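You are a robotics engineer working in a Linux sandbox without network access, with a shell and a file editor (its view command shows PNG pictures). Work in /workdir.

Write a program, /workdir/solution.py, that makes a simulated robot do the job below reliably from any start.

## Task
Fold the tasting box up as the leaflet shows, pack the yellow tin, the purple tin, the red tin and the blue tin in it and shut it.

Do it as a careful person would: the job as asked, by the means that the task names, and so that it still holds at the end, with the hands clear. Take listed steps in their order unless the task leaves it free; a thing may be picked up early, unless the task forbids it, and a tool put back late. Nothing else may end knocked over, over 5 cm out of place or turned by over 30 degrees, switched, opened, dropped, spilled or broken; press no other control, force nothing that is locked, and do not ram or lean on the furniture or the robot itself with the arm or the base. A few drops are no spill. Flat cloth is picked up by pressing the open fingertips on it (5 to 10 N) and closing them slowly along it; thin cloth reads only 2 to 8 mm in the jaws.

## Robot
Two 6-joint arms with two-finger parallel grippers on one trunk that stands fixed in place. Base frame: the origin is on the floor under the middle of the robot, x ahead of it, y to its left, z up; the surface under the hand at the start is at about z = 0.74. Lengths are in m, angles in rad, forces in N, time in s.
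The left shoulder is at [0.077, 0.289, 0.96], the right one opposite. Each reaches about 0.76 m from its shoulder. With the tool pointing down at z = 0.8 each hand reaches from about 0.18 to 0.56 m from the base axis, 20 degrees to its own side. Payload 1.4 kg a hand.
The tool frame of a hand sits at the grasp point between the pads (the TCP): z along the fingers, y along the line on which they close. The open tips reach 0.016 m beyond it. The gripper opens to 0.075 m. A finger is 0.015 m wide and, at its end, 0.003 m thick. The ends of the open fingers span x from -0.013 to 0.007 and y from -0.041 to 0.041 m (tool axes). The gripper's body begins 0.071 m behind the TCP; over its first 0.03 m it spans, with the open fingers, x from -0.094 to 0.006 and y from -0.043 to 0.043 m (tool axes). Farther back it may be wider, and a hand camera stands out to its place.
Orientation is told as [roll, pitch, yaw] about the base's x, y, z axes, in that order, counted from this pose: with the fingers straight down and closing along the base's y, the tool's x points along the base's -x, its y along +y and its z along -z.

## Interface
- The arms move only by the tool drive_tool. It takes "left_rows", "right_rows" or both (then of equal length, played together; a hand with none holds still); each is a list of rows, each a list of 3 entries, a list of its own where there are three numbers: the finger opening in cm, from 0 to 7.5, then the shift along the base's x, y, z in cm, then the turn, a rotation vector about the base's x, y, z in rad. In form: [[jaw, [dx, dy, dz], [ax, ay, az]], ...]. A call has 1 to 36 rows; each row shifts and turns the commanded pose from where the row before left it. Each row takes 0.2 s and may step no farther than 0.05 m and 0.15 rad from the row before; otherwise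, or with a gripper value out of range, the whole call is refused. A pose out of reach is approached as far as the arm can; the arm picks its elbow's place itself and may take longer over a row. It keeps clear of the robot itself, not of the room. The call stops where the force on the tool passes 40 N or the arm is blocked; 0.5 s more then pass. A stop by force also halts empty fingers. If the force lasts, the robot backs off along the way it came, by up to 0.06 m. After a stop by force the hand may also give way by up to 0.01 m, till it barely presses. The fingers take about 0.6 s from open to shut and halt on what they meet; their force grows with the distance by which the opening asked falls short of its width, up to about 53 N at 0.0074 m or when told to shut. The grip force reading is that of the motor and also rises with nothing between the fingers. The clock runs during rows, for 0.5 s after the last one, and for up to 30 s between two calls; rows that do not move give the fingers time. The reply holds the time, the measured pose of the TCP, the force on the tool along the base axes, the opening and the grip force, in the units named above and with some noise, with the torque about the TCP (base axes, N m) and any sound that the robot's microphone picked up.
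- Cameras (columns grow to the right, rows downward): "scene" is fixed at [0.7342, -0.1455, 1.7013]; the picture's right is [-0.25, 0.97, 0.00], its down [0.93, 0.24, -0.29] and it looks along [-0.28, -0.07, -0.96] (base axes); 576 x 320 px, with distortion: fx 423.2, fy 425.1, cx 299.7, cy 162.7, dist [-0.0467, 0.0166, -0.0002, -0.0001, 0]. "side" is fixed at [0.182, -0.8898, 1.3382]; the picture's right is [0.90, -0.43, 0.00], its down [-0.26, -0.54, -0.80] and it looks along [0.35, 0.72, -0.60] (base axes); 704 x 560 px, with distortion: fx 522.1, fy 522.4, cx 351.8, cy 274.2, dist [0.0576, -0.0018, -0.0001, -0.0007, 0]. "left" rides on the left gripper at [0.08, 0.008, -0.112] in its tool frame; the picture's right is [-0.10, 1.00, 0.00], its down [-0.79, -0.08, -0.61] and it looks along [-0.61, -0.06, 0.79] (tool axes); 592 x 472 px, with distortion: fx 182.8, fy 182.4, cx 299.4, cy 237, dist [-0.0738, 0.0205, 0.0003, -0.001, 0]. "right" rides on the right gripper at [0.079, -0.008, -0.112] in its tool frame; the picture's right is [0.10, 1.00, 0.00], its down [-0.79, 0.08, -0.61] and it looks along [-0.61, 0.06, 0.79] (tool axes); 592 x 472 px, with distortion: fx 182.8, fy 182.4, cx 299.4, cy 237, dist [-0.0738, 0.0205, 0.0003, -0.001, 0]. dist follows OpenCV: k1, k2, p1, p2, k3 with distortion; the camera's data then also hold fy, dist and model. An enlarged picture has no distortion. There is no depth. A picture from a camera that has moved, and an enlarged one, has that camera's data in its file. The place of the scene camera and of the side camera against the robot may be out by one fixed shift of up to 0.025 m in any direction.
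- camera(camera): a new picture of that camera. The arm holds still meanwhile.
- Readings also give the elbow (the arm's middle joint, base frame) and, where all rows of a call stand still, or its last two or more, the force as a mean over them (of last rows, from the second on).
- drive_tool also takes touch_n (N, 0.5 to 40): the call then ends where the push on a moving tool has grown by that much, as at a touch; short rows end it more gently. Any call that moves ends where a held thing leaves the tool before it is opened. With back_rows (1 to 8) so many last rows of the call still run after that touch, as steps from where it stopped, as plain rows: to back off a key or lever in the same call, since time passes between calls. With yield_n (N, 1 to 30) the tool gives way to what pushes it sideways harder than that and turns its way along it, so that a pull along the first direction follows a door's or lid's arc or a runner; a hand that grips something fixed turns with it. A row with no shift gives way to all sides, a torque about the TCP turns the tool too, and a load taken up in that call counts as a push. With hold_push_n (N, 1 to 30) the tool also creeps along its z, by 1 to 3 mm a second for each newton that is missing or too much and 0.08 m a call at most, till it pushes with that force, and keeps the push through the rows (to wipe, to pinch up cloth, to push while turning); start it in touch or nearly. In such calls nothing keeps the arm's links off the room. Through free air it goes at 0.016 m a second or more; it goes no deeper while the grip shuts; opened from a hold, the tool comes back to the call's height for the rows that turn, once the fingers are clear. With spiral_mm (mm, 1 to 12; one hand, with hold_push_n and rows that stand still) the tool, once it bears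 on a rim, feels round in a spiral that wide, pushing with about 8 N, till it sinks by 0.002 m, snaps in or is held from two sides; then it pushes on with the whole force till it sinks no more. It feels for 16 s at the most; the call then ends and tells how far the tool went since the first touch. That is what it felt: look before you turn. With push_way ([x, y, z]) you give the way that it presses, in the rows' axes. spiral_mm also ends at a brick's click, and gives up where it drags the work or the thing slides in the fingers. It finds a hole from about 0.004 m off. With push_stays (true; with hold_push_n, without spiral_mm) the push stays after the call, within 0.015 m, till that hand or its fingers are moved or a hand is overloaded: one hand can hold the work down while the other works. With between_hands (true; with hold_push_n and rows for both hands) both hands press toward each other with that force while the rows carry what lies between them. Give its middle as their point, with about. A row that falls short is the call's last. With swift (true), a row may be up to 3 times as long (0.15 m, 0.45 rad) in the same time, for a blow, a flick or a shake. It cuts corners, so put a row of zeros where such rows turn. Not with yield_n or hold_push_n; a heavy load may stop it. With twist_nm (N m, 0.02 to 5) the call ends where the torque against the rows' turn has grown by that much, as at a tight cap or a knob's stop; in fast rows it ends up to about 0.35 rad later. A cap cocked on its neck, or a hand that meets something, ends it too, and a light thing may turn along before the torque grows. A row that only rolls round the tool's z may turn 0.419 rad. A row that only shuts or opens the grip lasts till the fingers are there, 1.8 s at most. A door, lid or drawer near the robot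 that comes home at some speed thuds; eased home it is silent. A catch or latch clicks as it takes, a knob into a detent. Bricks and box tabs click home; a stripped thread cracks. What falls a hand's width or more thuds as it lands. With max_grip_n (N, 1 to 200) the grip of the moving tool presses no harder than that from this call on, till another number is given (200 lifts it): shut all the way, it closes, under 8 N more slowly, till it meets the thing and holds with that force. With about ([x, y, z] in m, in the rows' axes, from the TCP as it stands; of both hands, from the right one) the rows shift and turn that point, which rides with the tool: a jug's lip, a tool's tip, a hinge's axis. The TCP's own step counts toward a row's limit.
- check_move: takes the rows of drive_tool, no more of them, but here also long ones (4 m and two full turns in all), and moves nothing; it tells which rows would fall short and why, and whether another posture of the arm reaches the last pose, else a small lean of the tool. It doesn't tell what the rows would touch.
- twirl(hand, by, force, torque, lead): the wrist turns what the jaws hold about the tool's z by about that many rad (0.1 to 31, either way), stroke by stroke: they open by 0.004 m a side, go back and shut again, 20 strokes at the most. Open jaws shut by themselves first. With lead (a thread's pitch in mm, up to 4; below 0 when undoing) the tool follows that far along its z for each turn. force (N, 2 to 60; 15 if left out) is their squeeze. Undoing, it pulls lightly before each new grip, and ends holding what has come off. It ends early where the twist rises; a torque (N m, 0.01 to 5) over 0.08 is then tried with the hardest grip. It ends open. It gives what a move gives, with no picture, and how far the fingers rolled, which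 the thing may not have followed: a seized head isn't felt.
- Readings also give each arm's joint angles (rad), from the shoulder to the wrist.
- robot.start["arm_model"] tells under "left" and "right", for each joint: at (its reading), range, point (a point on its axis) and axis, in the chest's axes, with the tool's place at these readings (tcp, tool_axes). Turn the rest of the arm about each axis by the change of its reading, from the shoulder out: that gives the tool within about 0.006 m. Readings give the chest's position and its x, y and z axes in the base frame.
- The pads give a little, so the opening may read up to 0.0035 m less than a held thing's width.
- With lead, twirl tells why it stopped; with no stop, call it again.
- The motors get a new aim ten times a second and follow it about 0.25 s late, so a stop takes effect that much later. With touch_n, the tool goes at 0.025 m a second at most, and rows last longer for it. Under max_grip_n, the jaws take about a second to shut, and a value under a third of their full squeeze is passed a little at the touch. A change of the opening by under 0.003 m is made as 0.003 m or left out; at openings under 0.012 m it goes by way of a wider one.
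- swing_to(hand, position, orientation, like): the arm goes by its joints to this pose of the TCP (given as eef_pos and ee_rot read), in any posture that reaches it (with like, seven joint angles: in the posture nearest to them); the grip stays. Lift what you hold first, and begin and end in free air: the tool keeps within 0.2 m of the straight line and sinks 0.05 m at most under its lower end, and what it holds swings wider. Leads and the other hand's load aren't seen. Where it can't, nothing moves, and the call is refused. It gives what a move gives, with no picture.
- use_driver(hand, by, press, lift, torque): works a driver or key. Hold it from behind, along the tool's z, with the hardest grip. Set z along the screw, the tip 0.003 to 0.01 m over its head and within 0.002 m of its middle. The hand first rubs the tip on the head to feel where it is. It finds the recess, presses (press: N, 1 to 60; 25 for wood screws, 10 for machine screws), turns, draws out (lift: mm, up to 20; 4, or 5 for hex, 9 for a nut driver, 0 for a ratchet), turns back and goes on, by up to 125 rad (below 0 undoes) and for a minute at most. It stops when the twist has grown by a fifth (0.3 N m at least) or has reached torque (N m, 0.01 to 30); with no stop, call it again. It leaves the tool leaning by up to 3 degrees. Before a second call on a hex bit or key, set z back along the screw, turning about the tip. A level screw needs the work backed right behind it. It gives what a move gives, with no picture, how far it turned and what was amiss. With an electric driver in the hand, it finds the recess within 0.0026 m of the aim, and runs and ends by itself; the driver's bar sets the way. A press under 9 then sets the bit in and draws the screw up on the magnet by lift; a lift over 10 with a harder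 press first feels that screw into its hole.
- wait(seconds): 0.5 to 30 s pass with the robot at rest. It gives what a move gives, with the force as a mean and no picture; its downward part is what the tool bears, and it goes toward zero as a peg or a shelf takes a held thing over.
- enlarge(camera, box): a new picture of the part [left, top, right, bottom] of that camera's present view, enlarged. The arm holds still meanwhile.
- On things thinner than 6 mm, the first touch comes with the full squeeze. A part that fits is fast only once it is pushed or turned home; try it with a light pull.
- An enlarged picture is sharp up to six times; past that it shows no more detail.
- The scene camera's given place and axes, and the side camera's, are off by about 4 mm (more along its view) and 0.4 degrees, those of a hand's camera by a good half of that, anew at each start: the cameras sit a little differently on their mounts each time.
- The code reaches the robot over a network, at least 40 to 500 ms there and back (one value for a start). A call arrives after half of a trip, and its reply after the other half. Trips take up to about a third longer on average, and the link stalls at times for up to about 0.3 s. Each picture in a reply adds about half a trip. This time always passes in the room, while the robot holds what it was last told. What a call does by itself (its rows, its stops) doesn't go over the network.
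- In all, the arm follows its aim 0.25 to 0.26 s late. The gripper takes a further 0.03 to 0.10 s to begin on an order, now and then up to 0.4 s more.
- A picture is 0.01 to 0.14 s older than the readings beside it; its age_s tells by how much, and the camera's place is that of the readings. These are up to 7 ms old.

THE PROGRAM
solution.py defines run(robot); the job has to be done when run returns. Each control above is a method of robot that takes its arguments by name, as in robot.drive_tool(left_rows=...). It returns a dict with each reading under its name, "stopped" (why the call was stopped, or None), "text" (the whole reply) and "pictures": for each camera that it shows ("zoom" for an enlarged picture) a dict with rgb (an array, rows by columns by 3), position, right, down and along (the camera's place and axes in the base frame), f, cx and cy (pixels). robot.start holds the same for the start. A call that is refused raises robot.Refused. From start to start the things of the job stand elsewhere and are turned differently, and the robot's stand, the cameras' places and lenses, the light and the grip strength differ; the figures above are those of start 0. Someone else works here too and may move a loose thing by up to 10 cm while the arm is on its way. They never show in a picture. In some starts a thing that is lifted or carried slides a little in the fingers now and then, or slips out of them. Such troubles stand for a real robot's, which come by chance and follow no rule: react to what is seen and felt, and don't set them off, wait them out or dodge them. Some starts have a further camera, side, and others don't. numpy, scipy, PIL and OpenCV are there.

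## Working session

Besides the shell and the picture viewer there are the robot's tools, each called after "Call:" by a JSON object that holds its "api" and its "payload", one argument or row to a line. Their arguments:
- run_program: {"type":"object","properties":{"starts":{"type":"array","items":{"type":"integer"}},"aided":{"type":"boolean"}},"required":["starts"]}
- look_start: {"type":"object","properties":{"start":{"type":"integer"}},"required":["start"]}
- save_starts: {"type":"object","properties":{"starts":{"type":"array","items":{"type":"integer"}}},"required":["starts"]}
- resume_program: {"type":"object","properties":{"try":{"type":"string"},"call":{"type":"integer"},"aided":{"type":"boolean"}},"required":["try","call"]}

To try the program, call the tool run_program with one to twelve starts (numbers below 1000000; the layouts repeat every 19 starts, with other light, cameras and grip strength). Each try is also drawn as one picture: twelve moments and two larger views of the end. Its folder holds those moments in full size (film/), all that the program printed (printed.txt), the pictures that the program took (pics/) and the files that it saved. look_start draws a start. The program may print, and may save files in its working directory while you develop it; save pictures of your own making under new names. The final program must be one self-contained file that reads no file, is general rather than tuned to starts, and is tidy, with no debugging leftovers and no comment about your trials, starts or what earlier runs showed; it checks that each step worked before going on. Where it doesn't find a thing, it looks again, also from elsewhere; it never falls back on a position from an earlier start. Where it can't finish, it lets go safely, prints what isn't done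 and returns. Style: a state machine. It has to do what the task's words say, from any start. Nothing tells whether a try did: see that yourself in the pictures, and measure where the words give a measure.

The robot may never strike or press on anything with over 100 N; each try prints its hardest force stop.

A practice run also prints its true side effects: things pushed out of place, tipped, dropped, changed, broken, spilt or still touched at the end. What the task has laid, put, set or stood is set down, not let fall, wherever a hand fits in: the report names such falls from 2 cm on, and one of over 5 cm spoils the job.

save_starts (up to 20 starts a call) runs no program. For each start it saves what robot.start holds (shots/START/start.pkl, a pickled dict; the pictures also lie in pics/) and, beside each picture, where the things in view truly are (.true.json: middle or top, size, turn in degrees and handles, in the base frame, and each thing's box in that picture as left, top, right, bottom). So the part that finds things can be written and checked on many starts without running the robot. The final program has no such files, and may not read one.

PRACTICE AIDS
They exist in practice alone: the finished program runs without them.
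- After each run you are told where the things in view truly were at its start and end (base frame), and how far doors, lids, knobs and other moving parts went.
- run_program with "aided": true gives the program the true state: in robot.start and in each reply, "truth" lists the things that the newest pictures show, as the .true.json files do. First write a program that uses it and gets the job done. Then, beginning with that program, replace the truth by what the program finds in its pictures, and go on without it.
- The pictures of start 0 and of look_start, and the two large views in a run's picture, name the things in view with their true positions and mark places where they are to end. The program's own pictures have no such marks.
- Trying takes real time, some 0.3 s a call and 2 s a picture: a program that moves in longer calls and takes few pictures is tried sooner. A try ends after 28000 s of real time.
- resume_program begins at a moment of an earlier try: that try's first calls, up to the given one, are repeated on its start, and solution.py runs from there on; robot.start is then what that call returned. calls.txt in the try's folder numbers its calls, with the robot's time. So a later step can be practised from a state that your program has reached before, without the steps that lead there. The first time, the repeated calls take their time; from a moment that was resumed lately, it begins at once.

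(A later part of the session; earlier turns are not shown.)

```bash
cd /workdir && ls && wc -l src/*.py dev/dbg.py && cat src/a_arm.py
```

```text
dev
klog.pkl
log.pkl
pics
runs
shots
solution.py
src
start0
   399 src/a_arm.py
   132 src/b_model.py
   432 src/d_see.py
    60 src/e_room.py
   172 src/f_poses.py
   318 src/g_hands.py
   387 src/h_folds.py
   217 src/i_job.py
   122 dev/dbg.py
  2239 total
"""Folds the tasting box, packs the four tins in it and shuts it."""
import copy
import enum
import re

import cv2
import numpy as np
from scipy.optimize import least_squares
from scipy.spatial.transform import Rotation

X, Y, Z = np.eye(3)
MM = 0.001
DEG = np.pi / 180
TABLE = 0.74
DOWN = np.diag([-1.0, 1.0, -1.0])


class Trouble(Exception):
    """A step did not work."""


def turn(vector):
    return cv2.Rodrigues(np.asarray(vector, float))[0]


def turn_of(matrix):
    return Rotation.from_matrix(matrix).as_rotvec()


def unit(vector):
    return np.asarray(vector, float) / np.linalg.norm(vector)


def heading(angle):
    return np.array([np.cos(angle), np.sin(angle), 0.0])


def wrap(angle):
    return (angle + np.pi) % (2 * np.pi) - np.pi


# ---------------------------------------------------------------- the arms

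JOINT_LOW = np.array([-2.58, -1.53, 0.45, -1.535, -1.535, -2.059])
JOINT_HIGH = np.array([2.58, 2.05, 3.054, 1.535, 1.535, 2.059])
JOINT_STIFFNESS = np.array([80.0, 80.0, 80.0, 10.0, 10.0, 10.0])
JOINT_FLEX = np.array([0.0005, 0.0005, 0.0005, 0.009, 0.009, 0.009])
HAND_WEIGHT, HAND_MIDDLE = np.array([0, 0, -9.0]), np.array([-0.04, 0, -0.11])
UPPER_ARM, FOREARM, FOREARM_RISE, WRIST = 0.264, 0.245, 0.06, 0.074
WRIST_TO_TCP = np.array([0.044, 0.0, 0.1663])
TIP = 0.016
OPEN = 0.075
ROW_TIME = 0.2


class Pose:
    """Place p and axes R of a TCP."""

    def __init__(self, p, R):
        self.p, self.R = np.array(p, float), np.array(R, float)

    @staticmethod
    def of_tip(tip, R):
        return Pose(tip - TIP * R[:, 2], R)

    @property
    def tip(self):
        return self.p + TIP * self.R[:, 2]

    def shifted(self, shift):
        return Pose(self.p + shift, self.R)

    def back(self, length):
        return self.shifted(-length * self.R[:, 2])

    def turned(self, vector, about):
        R = turn(vector)
        return Pose(about + R @ (self.p - about), R @ self.R)

    def toward(self, other, share):
        R = turn(share * turn_of(other.R @ self.R.T)) @ self.R
        return Pose.of_tip(self.tip + share * (other.tip - self.tip), R)

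    def distance(self, other):
        return np.linalg.norm(other.p - self.p), np.linalg.norm(turn_of(other.R @ self.R.T))


def tool_axes(closing, pointing=-Z):
    """Axes of a tool whose fingers point one way and close along another."""
    z = unit(pointing)
    y = unit(closing - z * (closing @ z))
    return np.column_stack([np.cross(y, z), y, z])


def hand_balls(side, jaw):
    """Balls (x, y, z, radius; tool axes) that cover a hand."""
    finger = [(4, 13, 1.3, 3), (-3, 13, 1.3, 3), (3, 3, 2.5, 4), (-13, 3, 2.5, 4), (-5, 3, 2.5, 4), (2, -10, 4, 5),
              (-24, -10, 4, 5), (-11, -10, 4, 5), (0, -25, 7, 7), (-18, -25, 7, 7), (-36, -25, 7, 7), (-3, -42, 11, 10),
              (-27, -42, 11, 10), (-50, -42, 10, 9), (-6, -62, 14, 13), (-32, -62, 14, 13), (-58, -62, 14, 13),
              (-85, -66, 13, 11)]
    balls = [(x, s * (jaw / MM / 2 + y), z, r) for s in (-1, 1) for x, z, y, r in finger]
    balls += [(x, y, -81, 13) for x in (-82, -57, -31, -6) for y in (-34, -17, 0, 17, 34)]
    balls += [(-44, 0, z, 30) for z in (-110, -135, -160, -175)] + [(-82, 0, -100, 16)]
    balls += [(x, 8 * side, -125, 8) for x in (0, 20, 40, 60)] + [(88, 8 * side, -121, 17)]
    return np.array(balls) * MM


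HAND = len(hand_balls(1, 0))


def gap_between(first, second):
    apart = np.linalg.norm(first[:, None, :3] - second[None, :, :3], axis=2)
    return (apart - first[:, None, 3] - second[None, :, 3]).min()


def gap_to_trunk(balls):
    outside = np.maximum(np.maximum(balls[:, :3] - [0.14, 0.42, 0.84], [-0.1, -0.42, 0.78] - balls[:, :3]), 0)
    return (np.linalg.norm(outside, axis=1) - balls[:, 3]).min()


class Kinematics:
    """Geometry and springiness of one arm; side is 1 for the left and -1 for the right.

    Its poses are true ones: offset holds by how much the joints stand off their readings.
    """

    def __init__(self, side):
        self.side, self.offset = side, np.zeros(6)
        self.root = np.array([0.06, 0.3 * side, 0.96])

    def joints(self, pose):
        """Joint angles that reach a pose, or None."""
        wrist = pose.p - pose.R @ WRIST_TO_TCP - self.root
        swing = np.arctan2(wrist[1], wrist[0])
        axes = turn(-swing * Z) @ pose.R
        lean = np.arcsin(np.clip(axes[1, 2], -1, 1))
        pitch = (np.arctan2(-axes[2, 2], axes[0, 2]) + np.pi / 2) % (2 * np.pi) - np.pi / 2
        x = (turn(pitch * Y) @ turn(lean * Z)).T @ axes[:, 0]
        out = np.hypot(wrist[0], wrist[1]) - 0.02 - WRIST * np.cos(pitch)
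        up = wrist[2] + WRIST * np.sin(pitch)
        lower, span = np.hypot(FOREARM, FOREARM_RISE), np.hypot(out, up)
        at_shoulder = (UPPER_ARM ** 2 + span ** 2 - lower ** 2) / (2 * UPPER_ARM * span)
        at_elbow = (UPPER_ARM ** 2 + lower ** 2 - span ** 2) / (2 * UPPER_ARM * lower)
        if max(abs(at_shoulder), abs(at_elbow)) > 1:
            return None
        shoulder = np.arctan2(out, up) - np.arccos(at_shoulder)
        elbow = np.arccos(-at_elbow) + np.arctan2(FOREARM_RISE, FOREARM)
        return np.array([swing, shoulder, elbow, pitch - shoulder - elbow + np.pi / 2, lean, np.arctan2(x[1], -x[2])])

    def links(self, q):
        """A point on each joint and the axes of the link beyond it."""
        offsets = [self.root, 0.02 * X, UPPER_ARM * Z, np.array([FOREARM, 0, FOREARM_RISE]), WRIST * X, 0 * X]
        turns = [q[0] * Z, q[1] * Y, (q[2] - np.pi / 2) * Y, q[3] * Y, q[4] * Z, q[5] * X]
        p, R, out = np.zeros(3), np.eye(3), []
        for offset, vector in zip(offsets, turns):
            p, R = p + R @ offset, R @ turn(vector)
            out.append((p, R))
        return out

    def pose(self, q):
        p, R = self.links(q)[-1]
        R = np.column_stack([-R[:, 2], R[:, 1], R[:, 0]])
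        return Pose(p + R @ WRIST_TO_TCP, R)

    def margin(self, pose):
        """How far (rad) the nearest joint is from its stop at a pose; negative out of reach."""
        q = self.joints(pose)
        return -1.0 if q is None else min((q - self.offset - JOINT_LOW).min(), (JOINT_HIGH - q + self.offset).min())

    def eased(self, pose):
        """The pose, with the hand leaned about its tip toward the shoulder as far as is needed to reach it."""
        axis = unit(np.cross(pose.tip - self.root, Z))
        leaned = [pose.turned(angle * axis, pose.tip) for angle in np.arange(0, 45, 3) * DEG]
        margins = np.array([self.margin(each) for each in leaned])
        return leaned[np.argmax(margins >= min(0.1, margins.max() - 0.02))]

    def rates(self, q, at):
        """How a point that rides on the hand moves (3 rows) and how the hand turns (3 rows) with each joint."""
        axes = [(p, R[:, axis]) for (p, R), axis in zip(self.links(q), (2, 1, 1, 1, 2, 0))]
        points, ways = np.array(axes).transpose(1, 0, 2)
        return np.vstack([np.cross(ways, at - points).T, ways.T])

    def torques(self, q, pose, force, point):
        return force @ self.rates(q, pose.p + pose.R @ point)[:3]

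    def balls(self, pose, jaw):
        """Balls (base frame) that cover the hand and the forearm."""
        hand = hand_balls(self.side, jaw)
        hand[:, :3] = pose.p + hand[:, :3] @ pose.R.T
        q = self.joints(pose)
        if q is None:
            return hand
        (elbow, A), (bend, B), (wrist, _) = self.links(q)[2:5]
        points = [wrist + B @ (0.06 * Z), wrist + B @ (0.03 * Z), bend + B @ [0.035, 0, 0.04], bend + 0.015 * B[:, 1],
                  bend - 0.015 * B[:, 1], elbow]
        points += [bend + t * (elbow + A @ [0.03, 0, 0.06] - bend) for t in np.linspace(0.15, 1, 6)]
        points += [elbow + t * (self.root - elbow) for t in (0.2, 0.4, 0.6, 0.8, 1.0)] + [self.root - 0.05 * Z, self.root - 0.1 * Z]
        return np.vstack([hand, np.c_[points, np.full(len(points), 0.036)]])

    def ease(self, pose, jaw=0.0):
        """How freely the arm takes a pose: below 0 not at all, from 1 on with ease."""
        margin = (self.margin(pose) - 0.02) / 0.2
        if margin < -1:
            return margin
        balls = self.balls(self.pose(self.joints(pose) - self.offset), jaw)
        hand, shoulder = balls[:HAND], balls[-5:]
        return min(margin, (gap_to_trunk(hand) - 0.032) / 0.02, (gap_between(hand, shoulder) - 0.045) / 0.02)


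class Arm(Kinematics):
    """One arm: moves are queued with to(), by(), swing() and stay(), and played by go()."""

    def __init__(self, body, name, side):
        super().__init__(side)
        self.body, self.name = body, name
        self.jaw = min(OPEN, self.gap)
        self.give_up()

    @property
    def read(self):
        reading = self.body.reading
        tilt = Rotation.from_euler("xyz", reading[self.name + "_ee_rot"]).as_matrix()
        return Pose(reading[self.name + "_eef_pos"], tilt @ DOWN)

    @property
    def now(self):
        pose = self.read
        q = self.joints(pose)
        if q is None:
            return pose
        load = self.torques(q, pose, HAND_WEIGHT, HAND_MIDDLE) - self.torques(q, pose, self.push, self.point)
        return self.pose(q + self.offset + JOINT_FLEX * load)

    @property
    def gap(self):
        return self.body.reading[self.name + "_finger_gap"]

    @property
    def grip(self):
        return self.body.reading[self.name + "_grip_force"]

    @property
    def force(self):
        return np.array(self.body.reading[self.name + "_wrist_force"])

    def give_up(self):
        """After a stop the robot aims at where it is."""
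        self.push, self.point, self.sent = np.zeros(3), TIP * Z, self.read
        self.relax()

    def relax(self):
        """Drops what is queued; the next move begins where the hand is, without a push."""
        self.aim, self.command, self.steps = self.now, self.sent, []
        self.push, self.point = np.zeros(3), TIP * Z

    def correct(self, offset):
        q = self.joints(self.aim)
        if q is not None:
            self.aim = self.pose(q + offset - self.offset)
        self.offset = offset

    def loaded(self, aim, push, point):
        """What to command so that the soft arm stands at aim and pushes as asked at a point of the tool."""
        q = self.joints(aim)
        if q is None:
            raise Trouble("the %s arm cannot reach there" % self.name)
        load = self.torques(q, aim, push, point)
        sag = JOINT_FLEX * (self.torques(q, aim, HAND_WEIGHT, HAND_MIDDLE) - load)
        return self.pose(np.clip(q - self.offset - sag + load / JOINT_STIFFNESS, JOINT_LOW - [0, 0, 0.15, 0, 0, 0], JOINT_HIGH))

    def queue(self, aim, jaw, push, point):
        self.command = self.loaded(aim, push, point)
        self.aim, self.jaw, self.push, self.point = aim, jaw, push, point
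        self.steps.append((self.command, jaw))

    def to(self, aim=None, jaw=None, speed=0.12, spin=0.6, push=None, point=None, rows=1):
        """Goes straight to aim, while the push (N, at a point of the tool) changes evenly to the one given."""
        start, old_push, old_point = self.aim, self.push, self.point
        aim = start if aim is None else aim
        jaw = self.jaw if jaw is None else jaw
        push = old_push if push is None else push + np.zeros(3)
        point = old_point if point is None else point
        length, angle = start.distance(aim)
        time = max(length / speed, angle / spin, np.linalg.norm(push - old_push) / 30)
        count = max(rows, int(np.ceil(time / ROW_TIME - 1e-6)))
        for t in np.arange(1, count + 1) / count:
            self.queue(start.toward(aim, t), jaw, old_push + t * (push - old_push), old_point + t * (point - old_point))
        return self

    def by(self, shift, **how):
        return self.to(self.aim.shifted(shift), **how)

    def rise(self, height, **how):
        return self.to(self.eased(self.aim.shifted(height * Z)), **how)

    def stay(self, seconds, jaw=None):
        return self.to(jaw=jaw, rows=int(round(seconds / ROW_TIME)))

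    def clamp(self, grip):
        """Plays what is queued, then shuts the fingers and waits till they stand still."""
        self.to(jaw=0, rows=5).go(max_grip_n=grip)
        for _ in range(6):
            gap = self.gap
            if self.grip > 0.6 * min(grip, 30):
                break
            self.stay(0.6).go()
            if gap - self.gap < 0.7 * MM:
                break
        return self.gap

    def shortfall(self, most):
        """The further push (N, this much at most) that would take the soft arm's tip to where it aims."""
        rates = self.rates(self.joints(self.aim), self.aim.tip)[:3]
        more = np.linalg.solve(rates * (1 / JOINT_STIFFNESS + JOINT_FLEX) @ rates.T, self.aim.tip - self.now.tip)
        return more * min(1, most / (np.linalg.norm(more) + 1e-9))

    def room(self, poses, jaw=0.0):
        """Like ease, with the other arm where it aims."""
        other = self.body.other(self)
        others = other.balls(other.aim, other.jaw)
        return min(min(self.ease(pose, jaw), (gap_between(self.balls(pose, jaw), others) - 0.012) / 0.02) for pose in poses)

    def joint_path(self, start, aim):
        first, last = self.joints(start), self.joints(aim)
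        if first is None or last is None:
            raise Trouble("the %s arm cannot reach there" % self.name)
        count = int(np.abs(last - first).max() / 0.1) + 1
        return [self.pose(first + t * (last - first)) for t in np.arange(1, count + 1) / count]

    def follow(self, poses, jaw=None):
        for pose in poses:
            self.queue(pose, self.jaw if jaw is None else jaw, np.zeros(3), self.point)
        return self

    def swing(self, aim, jaw=None):
        """Goes to aim by the joints."""
        return self.follow(self.joint_path(self.aim, aim), jaw)

    def go(self, **options):
        self.body.go(**options)


class Body:
    """The robot with its two arms and its newest reading."""

    def __init__(self, robot):
        self.robot, self.reading, self.clicks = robot, robot.start, 0
        self.left, self.right = self.arms = Arm(self, "left", 1), Arm(self, "right", -1)

    def other(self, arm):
        return self.left if arm is self.right else self.right

    def send(self, tracks, first, options):
        """Plays as many steps from the first on as one call holds; gives the step that each row belongs to."""
        rows, owners, before = {arm: [] for arm in tracks}, [], {arm: arm.sent for arm in tracks}
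        for index in range(first, len(next(iter(tracks.values())))):
            sizes = np.array([arm.sent.distance(track[index][0]) for arm, track in tracks.items()])
            parts = int((sizes / [0.048, 0.145]).max()) + 1
            if len(owners) + parts > 36:
                break
            for arm, track in tracks.items():
                command, jaw = track[index]
                shift, vector = (command.p - arm.sent.p) * 100 / parts, turn_of(command.R @ arm.sent.R.T) / parts
                rows[arm] += [[float(np.clip(jaw, 0, OPEN) * 100), shift.tolist(), vector.tolist()]] * parts
                arm.sent = command
            owners += [index] * parts
        try:
            self.reading = self.robot.drive_tool(**{arm.name + "_rows": each for arm, each in rows.items()}, **options)
        except self.robot.Refused as refusal:
            for arm, command in before.items():
                arm.sent = command
            raise Trouble(str(refusal)) from None
        self.clicks += sum(sounds.count("click") for sounds in re.findall(r"heard: (.*)", self.reading["text"]))
        return owners

    def go(self, carrying=False, **options):
        """Plays the queued steps of both arms. Card that slides between the pads stops a call; then it goes on."""
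        count = max(len(arm.steps) for arm in self.arms)
        tracks = {arm: arm.steps + [(arm.command, arm.jaw)] * (count - len(arm.steps)) for arm in self.arms}
        moving, done, slips = [arm for arm in self.arms if arm.steps], 0, 0
        self.left.steps, self.right.steps = [], []
        while done < count:
            owners = self.send({arm: tracks[arm] for arm in moving}, done, options)
            stop, done, options = self.reading["stopped"], owners[-1] + 1, {}
            if stop and "left the tool" in stop and not carrying and slips < 4:
                row = re.search(r"row (\d+)", stop)
                done = owners[min(int(row[1]), len(owners)) - 1] if row else owners[-1]
                moving, slips = self.arms, slips + 1
                for arm in self.arms:
                    arm.sent = arm.read
            elif stop:
                for arm in self.arms:
                    arm.give_up()
                raise Trouble(stop)
            elif short := re.search(r"(\w+) hand out of reach.*?row (\d+)", self.reading["text"]):
                index = owners[min(int(short[2]), len(owners)) - 1]
                for arm in moving:
                    arm.sent = tracks[arm][max(0, index - (arm.name == short[1]))][0]
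                raise Trouble("the %s hand fell short" % short[1])
```

```bash
cd /workdir && cat src/h_folds.py
```

```text
# ---------------------------------------------------------------- folding

FRONT = ("front wall", "wall top", "inner wall")
LID = ("back wall", "lid", "tuck")


class Folder(Hands):
    """The strokes that fold the box. A crease keeps about two thirds of its bend, so each is bent far past its place."""

    def meet_edge(self, crease, inside, gap):
        """Sets the right hand down astride a flat flap and closes it till the outer pad is on the flap's edge."""
        arm, level = self.right, -np.arcsin(CARD / gap) - 1 * DEG
        arm.to(crease.pose(inside, 0.011, level, gap), jaw=gap, speed=0.07).go(max_grip_n=FULL_GRIP)
        miss = inside - crease.read(arm.now, gap)[0]
        self.land(arm, crease.pose(inside + miss / 2, CARD - MM, level, gap), 24, crease.finger(gap, 0.55))
        inside, height, _ = crease.read(arm.now, gap)
        crease.place = crease.place + (height - CARD) * Z
        for gap in np.arange(min(gap - 4 * MM, crease.length + inside + MM), crease.length - 12 * MM, -3.5 * MM):
            arm.to(crease.pose(inside, CARD - MM / 2, level, gap), jaw=gap, point=crease.finger(gap, 0.6), rows=2).go()
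            if arm.grip > 3:
                return True
        return False

    def lift_flap(self, name, roll):
        """Lifts a flap off the table: one fingertip pins the card inside the crease while the hand rolls the edge up."""
        arm = self.right
        for attempt in range(5):
            self.travel(arm, arm.eased(Crease(self.box, name).pose(0.02, 0.07, LEVEL, OPEN)), OPEN).go(max_grip_n=FULL_GRIP)
            self.see(arm)
            if self.fold(name) > 7:
                return
            crease = Crease(self.box, name)
            start = min(19 * MM, OPEN - crease.length - 6 * MM)
            if attempt < 4 and self.meet_edge(crease, start, min(OPEN, crease.length + start + 9 * MM)):
                gap, count = arm.gap, int(0.9 * roll)
                inside = crease.read(arm.now, gap)[0]
                for t in np.arange(1, count + 1) / count:
                    pose = crease.pose(inside - 2 * MM * t, CARD, LEVEL + t * (roll * DEG - LEVEL), gap - 4 * MM * t * (roll / 20) ** 2)
                    arm.to(pose, jaw=crease.length - 10 * MM, push=-24 * Z, point=crease.finger(gap, min(1, 0.7 + 3 * t)))
                arm.stay(1.2).go(max_grip_n=15)
            if attempt < 4:
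                inside, _, rolled = crease.read(arm.now, arm.gap)
                arm.to(crease.pose(inside + 4 * MM, CARD + 2 * MM, rolled, OPEN), jaw=OPEN, push=0, rows=3)
                arm.to(arm.eased(crease.pose(start, 0.06, LEVEL, OPEN))).go(max_grip_n=FULL_GRIP)
                self.expect(7, {name: 0.5 * roll})
                self.eyes.belief.moved()
        raise Trouble("the %s stays flat" % name)

    def push_over(self, name, top):
        """A fingertip of the right hand gets under a side and pushes it up and over, while the left holds the base."""
        arm, holder, crease, rest = self.right, self.left, Crease(self.box, name), self.box.folds[name]
        point, hold, radius = crease.finger(PUSHING_GAP, -1), holder.push, crease.length - 16 * MM

        def step(place, inward, downward, rows=1):
            arm.to(crease.pushing(*place), push=-inward * crease.out - downward * Z, point=point, rows=rows, speed=np.inf)
            holder.to(push=hold + 0.5 * inward * crease.out, rows=rows)

        edge = crease.face(crease.length, rest)[0]
        if rest < 40 * DEG:
            arm.to(crease.pushing(edge - 9 * MM, 0.05)).to(crease.pushing(edge - 9 * MM, 0.01), speed=0.08).go(max_grip_n=FULL_GRIP)
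            self.land(arm, crease.pushing(edge - 9 * MM, -2 * MM), 3, point)
            if crease.reached(arm.now)[1] > 0.012:
                raise Trouble("the finger landed on the %s" % name)
            if self.table.margin(arm.aim.p + arm.aim.R @ point) > 0.005:
                crease.place = crease.place + (crease.reached(arm.now)[1] - MM) * Z
            step((edge, 2 * MM), 2, 0, 3)
            depth = crease.face(crease.length, rest)[1] - 2 * MM
            for angle in np.linspace(rest, np.arcsin(min(1, (radius + depth) / crease.length)), 9)[1:]:
                step(crease.face(crease.length, angle) - [0, depth], 4.5, 0)
        else:
            outside = min(edge, 0) - 12 * MM
            arm.to(crease.pushing(outside, radius + 0.04)).to(crease.pushing(outside, radius), speed=0.08).go(max_grip_n=FULL_GRIP)
        inward = 0.65 * crease_moment(90 * DEG) / radius
        step((-2 * MM, radius), inward, 4, 6)
        arm.go()
        inward -= 0.13 / MM * max(0, crease.reached(arm.now)[0] + 2 * MM)
        for _ in range(6):
            step((12 * MM, radius - MM), inward, 2, 4)
            arm.go()
            got = crease.reached(arm.now)
            if got[0] > 7 * MM:
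                break
            inward += 1.2
        inward += 0.13 / MM * (12 * MM - got[0])
        radius = np.hypot(*got)
        first = np.arctan2(got[1], -got[0]) + CARD / 2 / radius
        for angle in np.linspace(first, top, 10)[1:]:
            place, across = crease.face(radius, angle), np.interp(angle, [first, top], [inward, 4])
            downward = np.clip((crease_moment(angle) - across * place[1]) / max(place[0], MM), 2, 18)
            step(place, across, downward)
        arm.go()
        for _ in range(2):
            got = crease.reached(arm.now)
            place = (got[0], got[0] * np.tan(np.pi - top) - CARD / 2 / np.cos(top))
            downward = np.clip(downward + 1.0 / MM * (got[1] - place[1]), 4, 26)
            step(place, across, downward, 2)
            step(place, across, downward, 9)
            arm.go()
        for share in np.linspace(1, 0, 9)[1:]:
            step(crease.face(radius, 90 * DEG + share * (top - 90 * DEG)), share * across, share * downward)
        arm.by(0.008 * crease.out).by(0.05 * Z).go()

    def raise_side(self, name, top):
        self.travel(self.right, Crease(self.box, name).pushing(-0.037, 0.075), PUSHING_GAP).go(max_grip_n=FULL_GRIP)
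        self.hold_down(self.left, name, 28)
        self.see(self.right)
        self.push_over(name, top * DEG)
        self.eyes.belief.moved()
        self.expect(10, {name: 91})
        self.expect(12, {name.replace("side", end): -30 for end in ("front ear", "back ear")})
        self.right.swing(Pose.of_tip(self.box.at(-60, 0, 105), self.right.aim.R))
        self.lift_off(self.left)
        self.see(self.right)

    def swing_flap(self, arm, holds, top, rest, grip):
        """Pinches a flap, bends it to top, holds it there and lets it go at rest; holds gives the pose for an angle."""
        first, hold = holds
        if not 0.0012 < arm.to(hold(first), jaw=0.012, rows=5).clamp(grip) < 0.012:
            raise Trouble("the %s hand missed the flap" % arm.name)
        for angle in np.linspace(first, top, int((top - first) / (7 * DEG)) + 2)[1:]:
            arm.to(hold(angle), spin=np.inf)
        arm.stay(4).go()
        for angle in np.linspace(top, rest, 7)[1:]:
            arm.to(hold(angle), spin=0.7)
        arm.stay(0.4, jaw=0.03)

    def fold_ear(self, arm, name, top):
        side, rest = PANEL[name].parent, self.box.folds[name]

        def hold(angle, flip, lean):
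            return flap_hold(self.box.folded({side: min(86 * DEG, self.box.folds[side] + 3 * DEG)}), name, angle, flip, lean)

        def merit(way):
            poses = [hold(angle, *way[1:]) for angle in np.linspace(way[0], top, 6)]
            gap = self.box.folded({side: 86 * DEG}).gap(arm.balls(poses[-1], CARD), [side])
            return min(1, arm.room([poses[0].back(0.025)] + poses, 0.02), 1 + gap / 0.004) - (way[0] - rest) / 2

        first, flip, lean = max(((rest + ahead * DEG, flip, lean * DEG) for ahead in (0, 15, 30, 40, 50, 58) for lean in (0, 12, -12, 24)
                                 for flip in (1, -1)), key=merit)

        def start():
            return Pose.of_tip(flap_hold(self.box, name, self.box.folds[name], flip, lean).tip, hold(first, flip, lean).R)

        self.travel(arm, arm.eased(start().back(0.045)), 0.04 + 0.03 * np.sin(first - rest)).go(max_grip_n=FULL_GRIP)
        self.see(arm)
        arm.to(arm.eased(start().back(0.04))).to(start(), speed=0.06).go()
        self.swing_flap(arm, (first, lambda angle: hold(angle, flip, lean)), top, 88 * DEG, 25)
        arm.to(arm.eased(arm.aim.back(0.025))).rise(0.03).go(max_grip_n=FULL_GRIP)
        self.expect(10, {name: 86})
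        self.expect(4, {side: None})
        self.see(self.body.other(arm))

    def roll_front(self):
        """The left hand gets under the inner wall, rolls the front wall up and over, and draws the inner wall in."""
        left = self.left
        self.travel(left, astride(self.box, (190, 60), 38, 0), 0).go(max_grip_n=FULL_GRIP)
        self.see(left)
        box = self.box
        left.to(astride(box, (200, 12), 36, 0), speed=0.08).go()
        self.land(left, astride(box, (198, 1), 36, 0), 2)
        left.to(astride(box, (180, 2), 36, 0), push=-Z - 2 * box.u, speed=0.04)
        for inner, lean, gap, inward, upward in [
                ((166, 14), 40, 0, 3.5, 0.5), ((150, 36), 48, 0, 3.5, 0.6), ((128, 62), 55, 25, 3.3, 0.5), ((101, 80), 55, 50, 2.8, -0.8),
                ((66, 87), 55, 50, 2, -0.5), ((43, 68), 42, 56, 3, -3), ((39, 53), 24, 52, 3, -5), ((42, 38), 8, 47, 2, -6),
                ((52, 23), 0, 36, 0, -6)]:
            left.to(astride(box, inner, lean, gap), jaw=gap * MM, push=upward * Z - inward * box.u, speed=0.04, spin=0.35)
        left.stay(0.6).go()
        for inner, lean, gap, upward in [((59, 19), 0, 26, -3), ((62, 18), 0, 21, 0), ((66, 18), -1, 17, 2)]:
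            left.to(astride(box, inner, lean, gap), jaw=gap * MM, push=upward * Z, rows=5).go()
        return self.seat_tabs()

    def seat_tabs(self):
        """Pinches the inner wall home, then eases the pinch while the pads stroke it down, so that the tabs find their slots."""
        left = self.left
        for grip in (7, 12, 20, 20, 28, 36):
            if left.gap > 0.0125:
                left.to(astride(self.box, (72, 18), 0, 10), jaw=0, push=0, rows=8).go(max_grip_n=grip)
        if not 0.0065 < left.gap <= 0.0125:
            left.to(jaw=0.03, rows=4).to(left.aim.back(0.052)).go(max_grip_n=FULL_GRIP)
            return False
        for grip in (16, 10, 6, 3):
            left.to(astride(self.box, (72, 20), 0, 10), push=-10 * Z, rows=4).stay(0.4).go(max_grip_n=grip)
        left.to(jaw=0.03, push=0, rows=4).to(left.aim.back(0.05)).go(max_grip_n=FULL_GRIP)
        return True

    def press_wall_top(self, along):
        """Presses the inner wall down with the shut fingertips, so far (mm) along the wall from its middle."""
        left, shift = self.left, along * MM * self.box.v
        left.to(astride(self.box, (75, 70), 0, 0).shifted(shift), jaw=0, rows=5)
        left.to(astride(self.box, (75, 60), 0, 0).shifted(shift), speed=0.05).go(max_grip_n=FULL_GRIP)
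        self.land(left, astride(self.box, (75, 54), 0, 0).shifted(shift), 4)
        left.to(push=-12 * Z, rows=4).to(push=-23 * Z, rows=6).stay(0.6).go()
        left.to(push=0).to(left.aim.back(0.02)).go()

    def hold_front(self):
        """The left hand pinches the front wall and holds the box down by it."""
        left = self.left
        if left.grip > 15 and 0.005 < left.gap < 0.014:
            return
        self.travel(left, astride(self.box, (63, 78), 0, 30), 0.03).go(max_grip_n=FULL_GRIP)
        self.see(left)
        left.to(astride(self.box, (63, 70), 0, 30)).to(astride(self.box, (63, 39), 0, 30), speed=0.05)
        if not 0.005 < left.clamp(40) < 0.014:
            raise Trouble("the left hand missed the front wall")
        left.by((left.now.tip - left.aim.tip) * [1, 1, 0], push=-10 * Z).go()

    def watch_lid(self):
        self.travel(self.right, self.right.eased(fingertips(self.box, self.right, (-280, 0, 230), 25)), OPEN).go(max_grip_n=FULL_GRIP)
        self.see(self.right)

    def slide(self, berth):
        """Moves the box by its front wall."""
        left = self.left
        for attempt in range(4):
            shift, yaw = self.box.distance(self.box.place(*berth))
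            if shift < 0.012 + 0.003 * attempt and yaw < (4 + attempt) * DEG:
                return
            self.rest(self.right)
            self.hold_front()
            box, goal, grip = self.box, self.box.place(*berth), left.aim
            left.to(push=-Z)
            for each in (box.toward(goal, share) for share in np.arange(1, 7) / 6):
                pose = grip.turned((each.yaw - box.yaw) * Z, box.centre).shifted(each.centre - box.centre)
                left.to(pose, push=1.2 * unit(goal.centre - box.centre) - Z, speed=0.05)
            self.eyes.belief.moved(0.008, 3 * DEG, berth)
            left.to(push=-Z, rows=3).go()
            left.by((left.now.tip - left.aim.tip) * [1, 1, 0], push=-10 * Z).go()
            self.watch_lid()
        raise Trouble("the box could not be brought within reach")

    def raise_lid(self):
        """The right hand gets under the tuck, lifts the lid and bends it and the back wall up."""
        right, box = self.right, self.box

        def under(angle, radius, lean):
            return fingertips(box, right, (-81.5 - radius * np.cos(angle * DEG), 0, 1.5 + radius * np.sin(angle * DEG)), lean)

        def on_lid(wall, lid, along, off=0):
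            point = box.folded({"back wall": wall * DEG, "lid": lid * DEG}).point("lid", -131.5 - along, 0, -2 - off)
            return Pose.of_tip(point, leaning(box, right, 52))

        def push(wall, lid, along, rub=0.0):
            slope, force = (wall + lid) * DEG, crease_moment(wall * DEG) / (along * MM + 0.05 * np.cos(lid * DEG))
            return force * ((np.sin(slope) + rub * np.cos(slope)) * box.u + (np.cos(slope) - rub * np.sin(slope)) * Z)

        self.travel(right, under(14, 270, 40), 0).to(under(2.5, 261, 42), speed=0.08).go(max_grip_n=FULL_GRIP)
        self.land(right, under(0, 260, 42), 2)
        right.to(under(0.2, 228, 45), push=box.u - Z, speed=0.04)
        for step in [(5, 4, 172), (12, 10, 172), (21, 17, 172), (30, 25, 172), (38, 32, 170), (35, 35, 110, 0.8), (33, 37, 55, 0.8)]:
            right.to(on_lid(*step[:3]), push=push(*step), speed=0.07)
        for step in [(50, 36, 55), (66, 37, 55), (81, 38, 55)]:
            right.to(on_lid(*step), push=push(*step), speed=0.05)
        right.stay(3).go()
        right.to(on_lid(62, 27, 55), push=push(25, 27, 55), speed=0.05).to(on_lid(44, 17, 55, 8), push=0, speed=0.05)
        right.to(right.aim.back(0.11)).to(right.eased(fingertips(box, right, (-300, 0, 150), 45))).go()
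        self.expect(5, {"back wall": 20, "lid": 41, "tuck": None})
        self.watch_lid()

    def fold_wing(self, name):
        right, box, rest = self.right, self.box, self.box.folds[name]

        def reach(way):
            """How good a way is, and how far it bends the wing."""
            first, flip, lean = way
            last, least = rest, 1
            for angle in np.linspace(first, 157 * DEG, 16):
                pose = flap_hold(box, name, angle, flip, lean)
                merit = min(right.room([pose, right.eased(pose.back(0.07))] if angle == first else [pose], 0.02),
                            1 + box.gap(right.balls(pose, CARD), ["lid"]) / 0.004)
                if merit < 0.1:
                    break
                last, least = angle, min(least, merit)
            return last + 0.2 * least - 0.5 * (first - rest) - 0.2 * abs(lean - 24 * DEG), last

        first, flip, lean = way = max(((rest + ahead * DEG, flip, lean * DEG) for ahead in (0, 15, 30) for lean in (0, 12, 24)
                                       for flip in (1, -1)), key=reach)
        top = reach(way)[1]
        if top < first + 20 * DEG:
            raise Trouble("the %s is out of reach" % name)

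        def hold(angle):
            return flap_hold(self.box, name, angle, flip, lean)

        def start():
            return Pose.of_tip(hold(self.box.folds[name]).tip, hold(first).R)

        self.travel(right, right.eased(start().back(0.085)), 0.06).to(right.eased(start().back(0.045))).go(max_grip_n=FULL_GRIP)
        self.see(right)
        right.to(right.eased(start().back(0.04))).to(start(), speed=0.06).go()
        rest = max(rest, 0.63 * (top - 12 * DEG))
        self.swing_flap(right, (first, hold), top, rest, FULL_GRIP)
        right.to(right.eased(right.aim.back(0.04))).to(right.eased(right.aim.back(0.05))).go()
        self.expect(5, {name: rest / DEG})
        self.expect(3, {"back wall": None, "lid": None})
        self.expect(12, {"tuck": 5})
        self.see(right)

    def press_front(self):
        """The left hand holds the box down by the top of the front wall, leaning out of the lid's way."""
        left = self.left
        if left.push[2] < -20:
            return
        if left.grip > 15 and left.gap > 0.005:
            left.to(push=0).stay(0.4, jaw=0.03).by(0.03 * Z)
        else:
            self.travel(left, astride(self.box, (85, 85), 40, 30), 0.03).go(max_grip_n=FULL_GRIP)
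            self.see(left)
        left.to(astride(self.box, (74, 62), 50, 0), jaw=0, rows=5).go(max_grip_n=FULL_GRIP)
        self.land(left, astride(self.box, (74, 47), 50, 0), 25)

    def fold_tuck(self):
        right = self.right
        self.travel(right, right.eased(tuck_hold(self.box).back(0.06)), 0.06).go(max_grip_n=FULL_GRIP)
        self.see(right)
        box = self.box
        first = np.array([box.folds[name] for name in LID])
        top, rest = np.array([*(first[:2] - 11 * DEG), 104 * DEG]), np.array([*first[:2], 55 * DEG])
        right.to(right.eased(tuck_hold(box).back(0.04))).to(tuck_hold(box), speed=0.06)
        if not 0.0012 < right.clamp(40) < 0.012:
            raise Trouble("the right hand missed the tuck")
        for angles in np.linspace(first, top, 13)[1:]:
            right.to(tuck_hold(box.folded(dict(zip(LID, angles)))), spin=0.5)
        right.stay(1).go()
        for angles in np.linspace(top, rest, 7)[1:]:
            right.to(tuck_hold(box.folded(dict(zip(LID, angles)))), spin=0.5)
        right.stay(0.4, jaw=0.04).to(right.eased(right.aim.back(0.045))).rise(0.03).go(max_grip_n=FULL_GRIP)
        self.expect(6, {"tuck": 55})
        self.expect(4, {"back wall": None, "lid": None})
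        self.watch_lid()

    def raise_back(self):
        """The shut right hand gets under the back wall and stands it up."""
        right, box = self.right, self.box

        def under(u, z):
            return fingertips(box, right, (u, 0, z), 58)

        self.travel(right, right.eased(under(-290, 120)), 0).to(under(-200, 38)).to(under(-155, 10), speed=0.06).go(max_grip_n=FULL_GRIP)
        self.land(right, under(-148, 0), 2)
        right.to(under(-122, 1), push=1.5 * box.u - Z, speed=0.04)
        for u, z, forward, upward in [(-116, 13, 2.5, 1.2), (-108, 28, 3.8, 1.5), (-96, 38, 5, 1), (-85, 40, 6.5, 0)]:
            right.to(under(u, z), push=forward * box.u + upward * Z, rows=5)
        right.stay(3).to(under(-100, 38), push=2 * box.u, rows=4).to(under(-120, 30), push=0, rows=3).to(under(-160, 45)).go()
        self.expect(4, {"back wall": 48, "lid": None})

    def bring_lid_over(self):
        """The lower finger of the right hand holds the back wall up while the upper one tips the lid over the box."""
        right, box, gap = self.right, self.box, 0.07

        def behind(wall, lean):
            R = leaning(box, right, lean)
            return Pose.of_tip(box.folded({"back wall": wall * DEG}).point("back wall", -121.5, 0, 0) + R[:, 1] * gap / 2, R)

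        right.to(behind(51, 77).back(0.05), jaw=gap).go(max_grip_n=FULL_GRIP)
        for wall, lean, forward, upward in [(51, 77, 0.5, 0), (62, 76, 2.2, 0), (74, 72, 4, 0), (86, 62, 6, -0.5), (90, 48, 7, -1),
                                            (90, 35, 7, -2)]:
            right.to(behind(wall, lean), push=forward * box.u + upward * Z, point=np.array([0, -gap / 2, TIP]), speed=0.03, spin=0.3)
        right.stay(0.4).to(behind(85, 37), push=1.5 * box.u - 2 * Z, point=np.array([0, 0.01, TIP]), rows=4).go()
        self.eyes.belief.moved()
        self.expect(2, {"back wall": 86, "tuck": None})
        self.expect(5, {"lid": 69})

    def tuck_in(self):
        """The left hand bends the tuck in past the front wall and presses the lid down."""
        left, right = self.left, self.right
        left.to(push=0).to(left.aim.back(0.05), speed=0.05).to(astride(self.box, (110, 125), 40, 60), jaw=0.06).go(max_grip_n=FULL_GRIP)
        self.see(left)
        box = self.box
        opened = 180 - self.fold("back wall") - self.fold("lid")
        if not 12 < opened < 42:
            raise Trouble("the lid did not come over")
        pose, gap = corner_hold(box, opened * DEG, box.folds["tuck"])
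        left.to(pose.back(0.03), jaw=gap).to(pose.back(0.006), speed=0.06).to(pose, speed=0.02).go()
        high = np.clip(opened, 22, 28)
        for lid, tuck, push in [(high, 70, 2), (high, 83, 3.5), (high, 96, 4.5), (high, 110, 5), (high - 5, 110, 5), (15, 108, 5), (11, 105, 5)]:
            pose, gap = corner_hold(box, lid * DEG, tuck * DEG)
            left.to(pose, jaw=gap, push=-push * (box.u + np.tan(lid * DEG) * Z) - Z, rows=6)
            right.to(push=0.9 * push * box.u - 2 * Z, point=np.array([0, -0.01, TIP]), rows=6)
            self.body.go()
        u, _, z = (box.folded({"lid": 169 * DEG - box.folds["back wall"]}).point("lid", -258.5, 0, 0) - box.centre) @ box.frames()[None][0] / MM
        left.to(astride(box, (u, z), 25, 42), jaw=0.042, push=-box.u - 2 * Z, point=np.array([0, -0.02, TIP]), rows=5)
        right.to(push=box.u - 2 * Z, rows=5)
        left.to(astride(box, (u + 2, 53), -8, 42), push=-5 * Z, rows=10).to(push=-12 * Z).stay(3).go()
        right.to(push=0).to(right.aim.back(0.04), speed=0.04).rise(0.06).go()
        left.to(push=0).to(left.aim.back(0.03), speed=0.04).rise(0.06).go()
```

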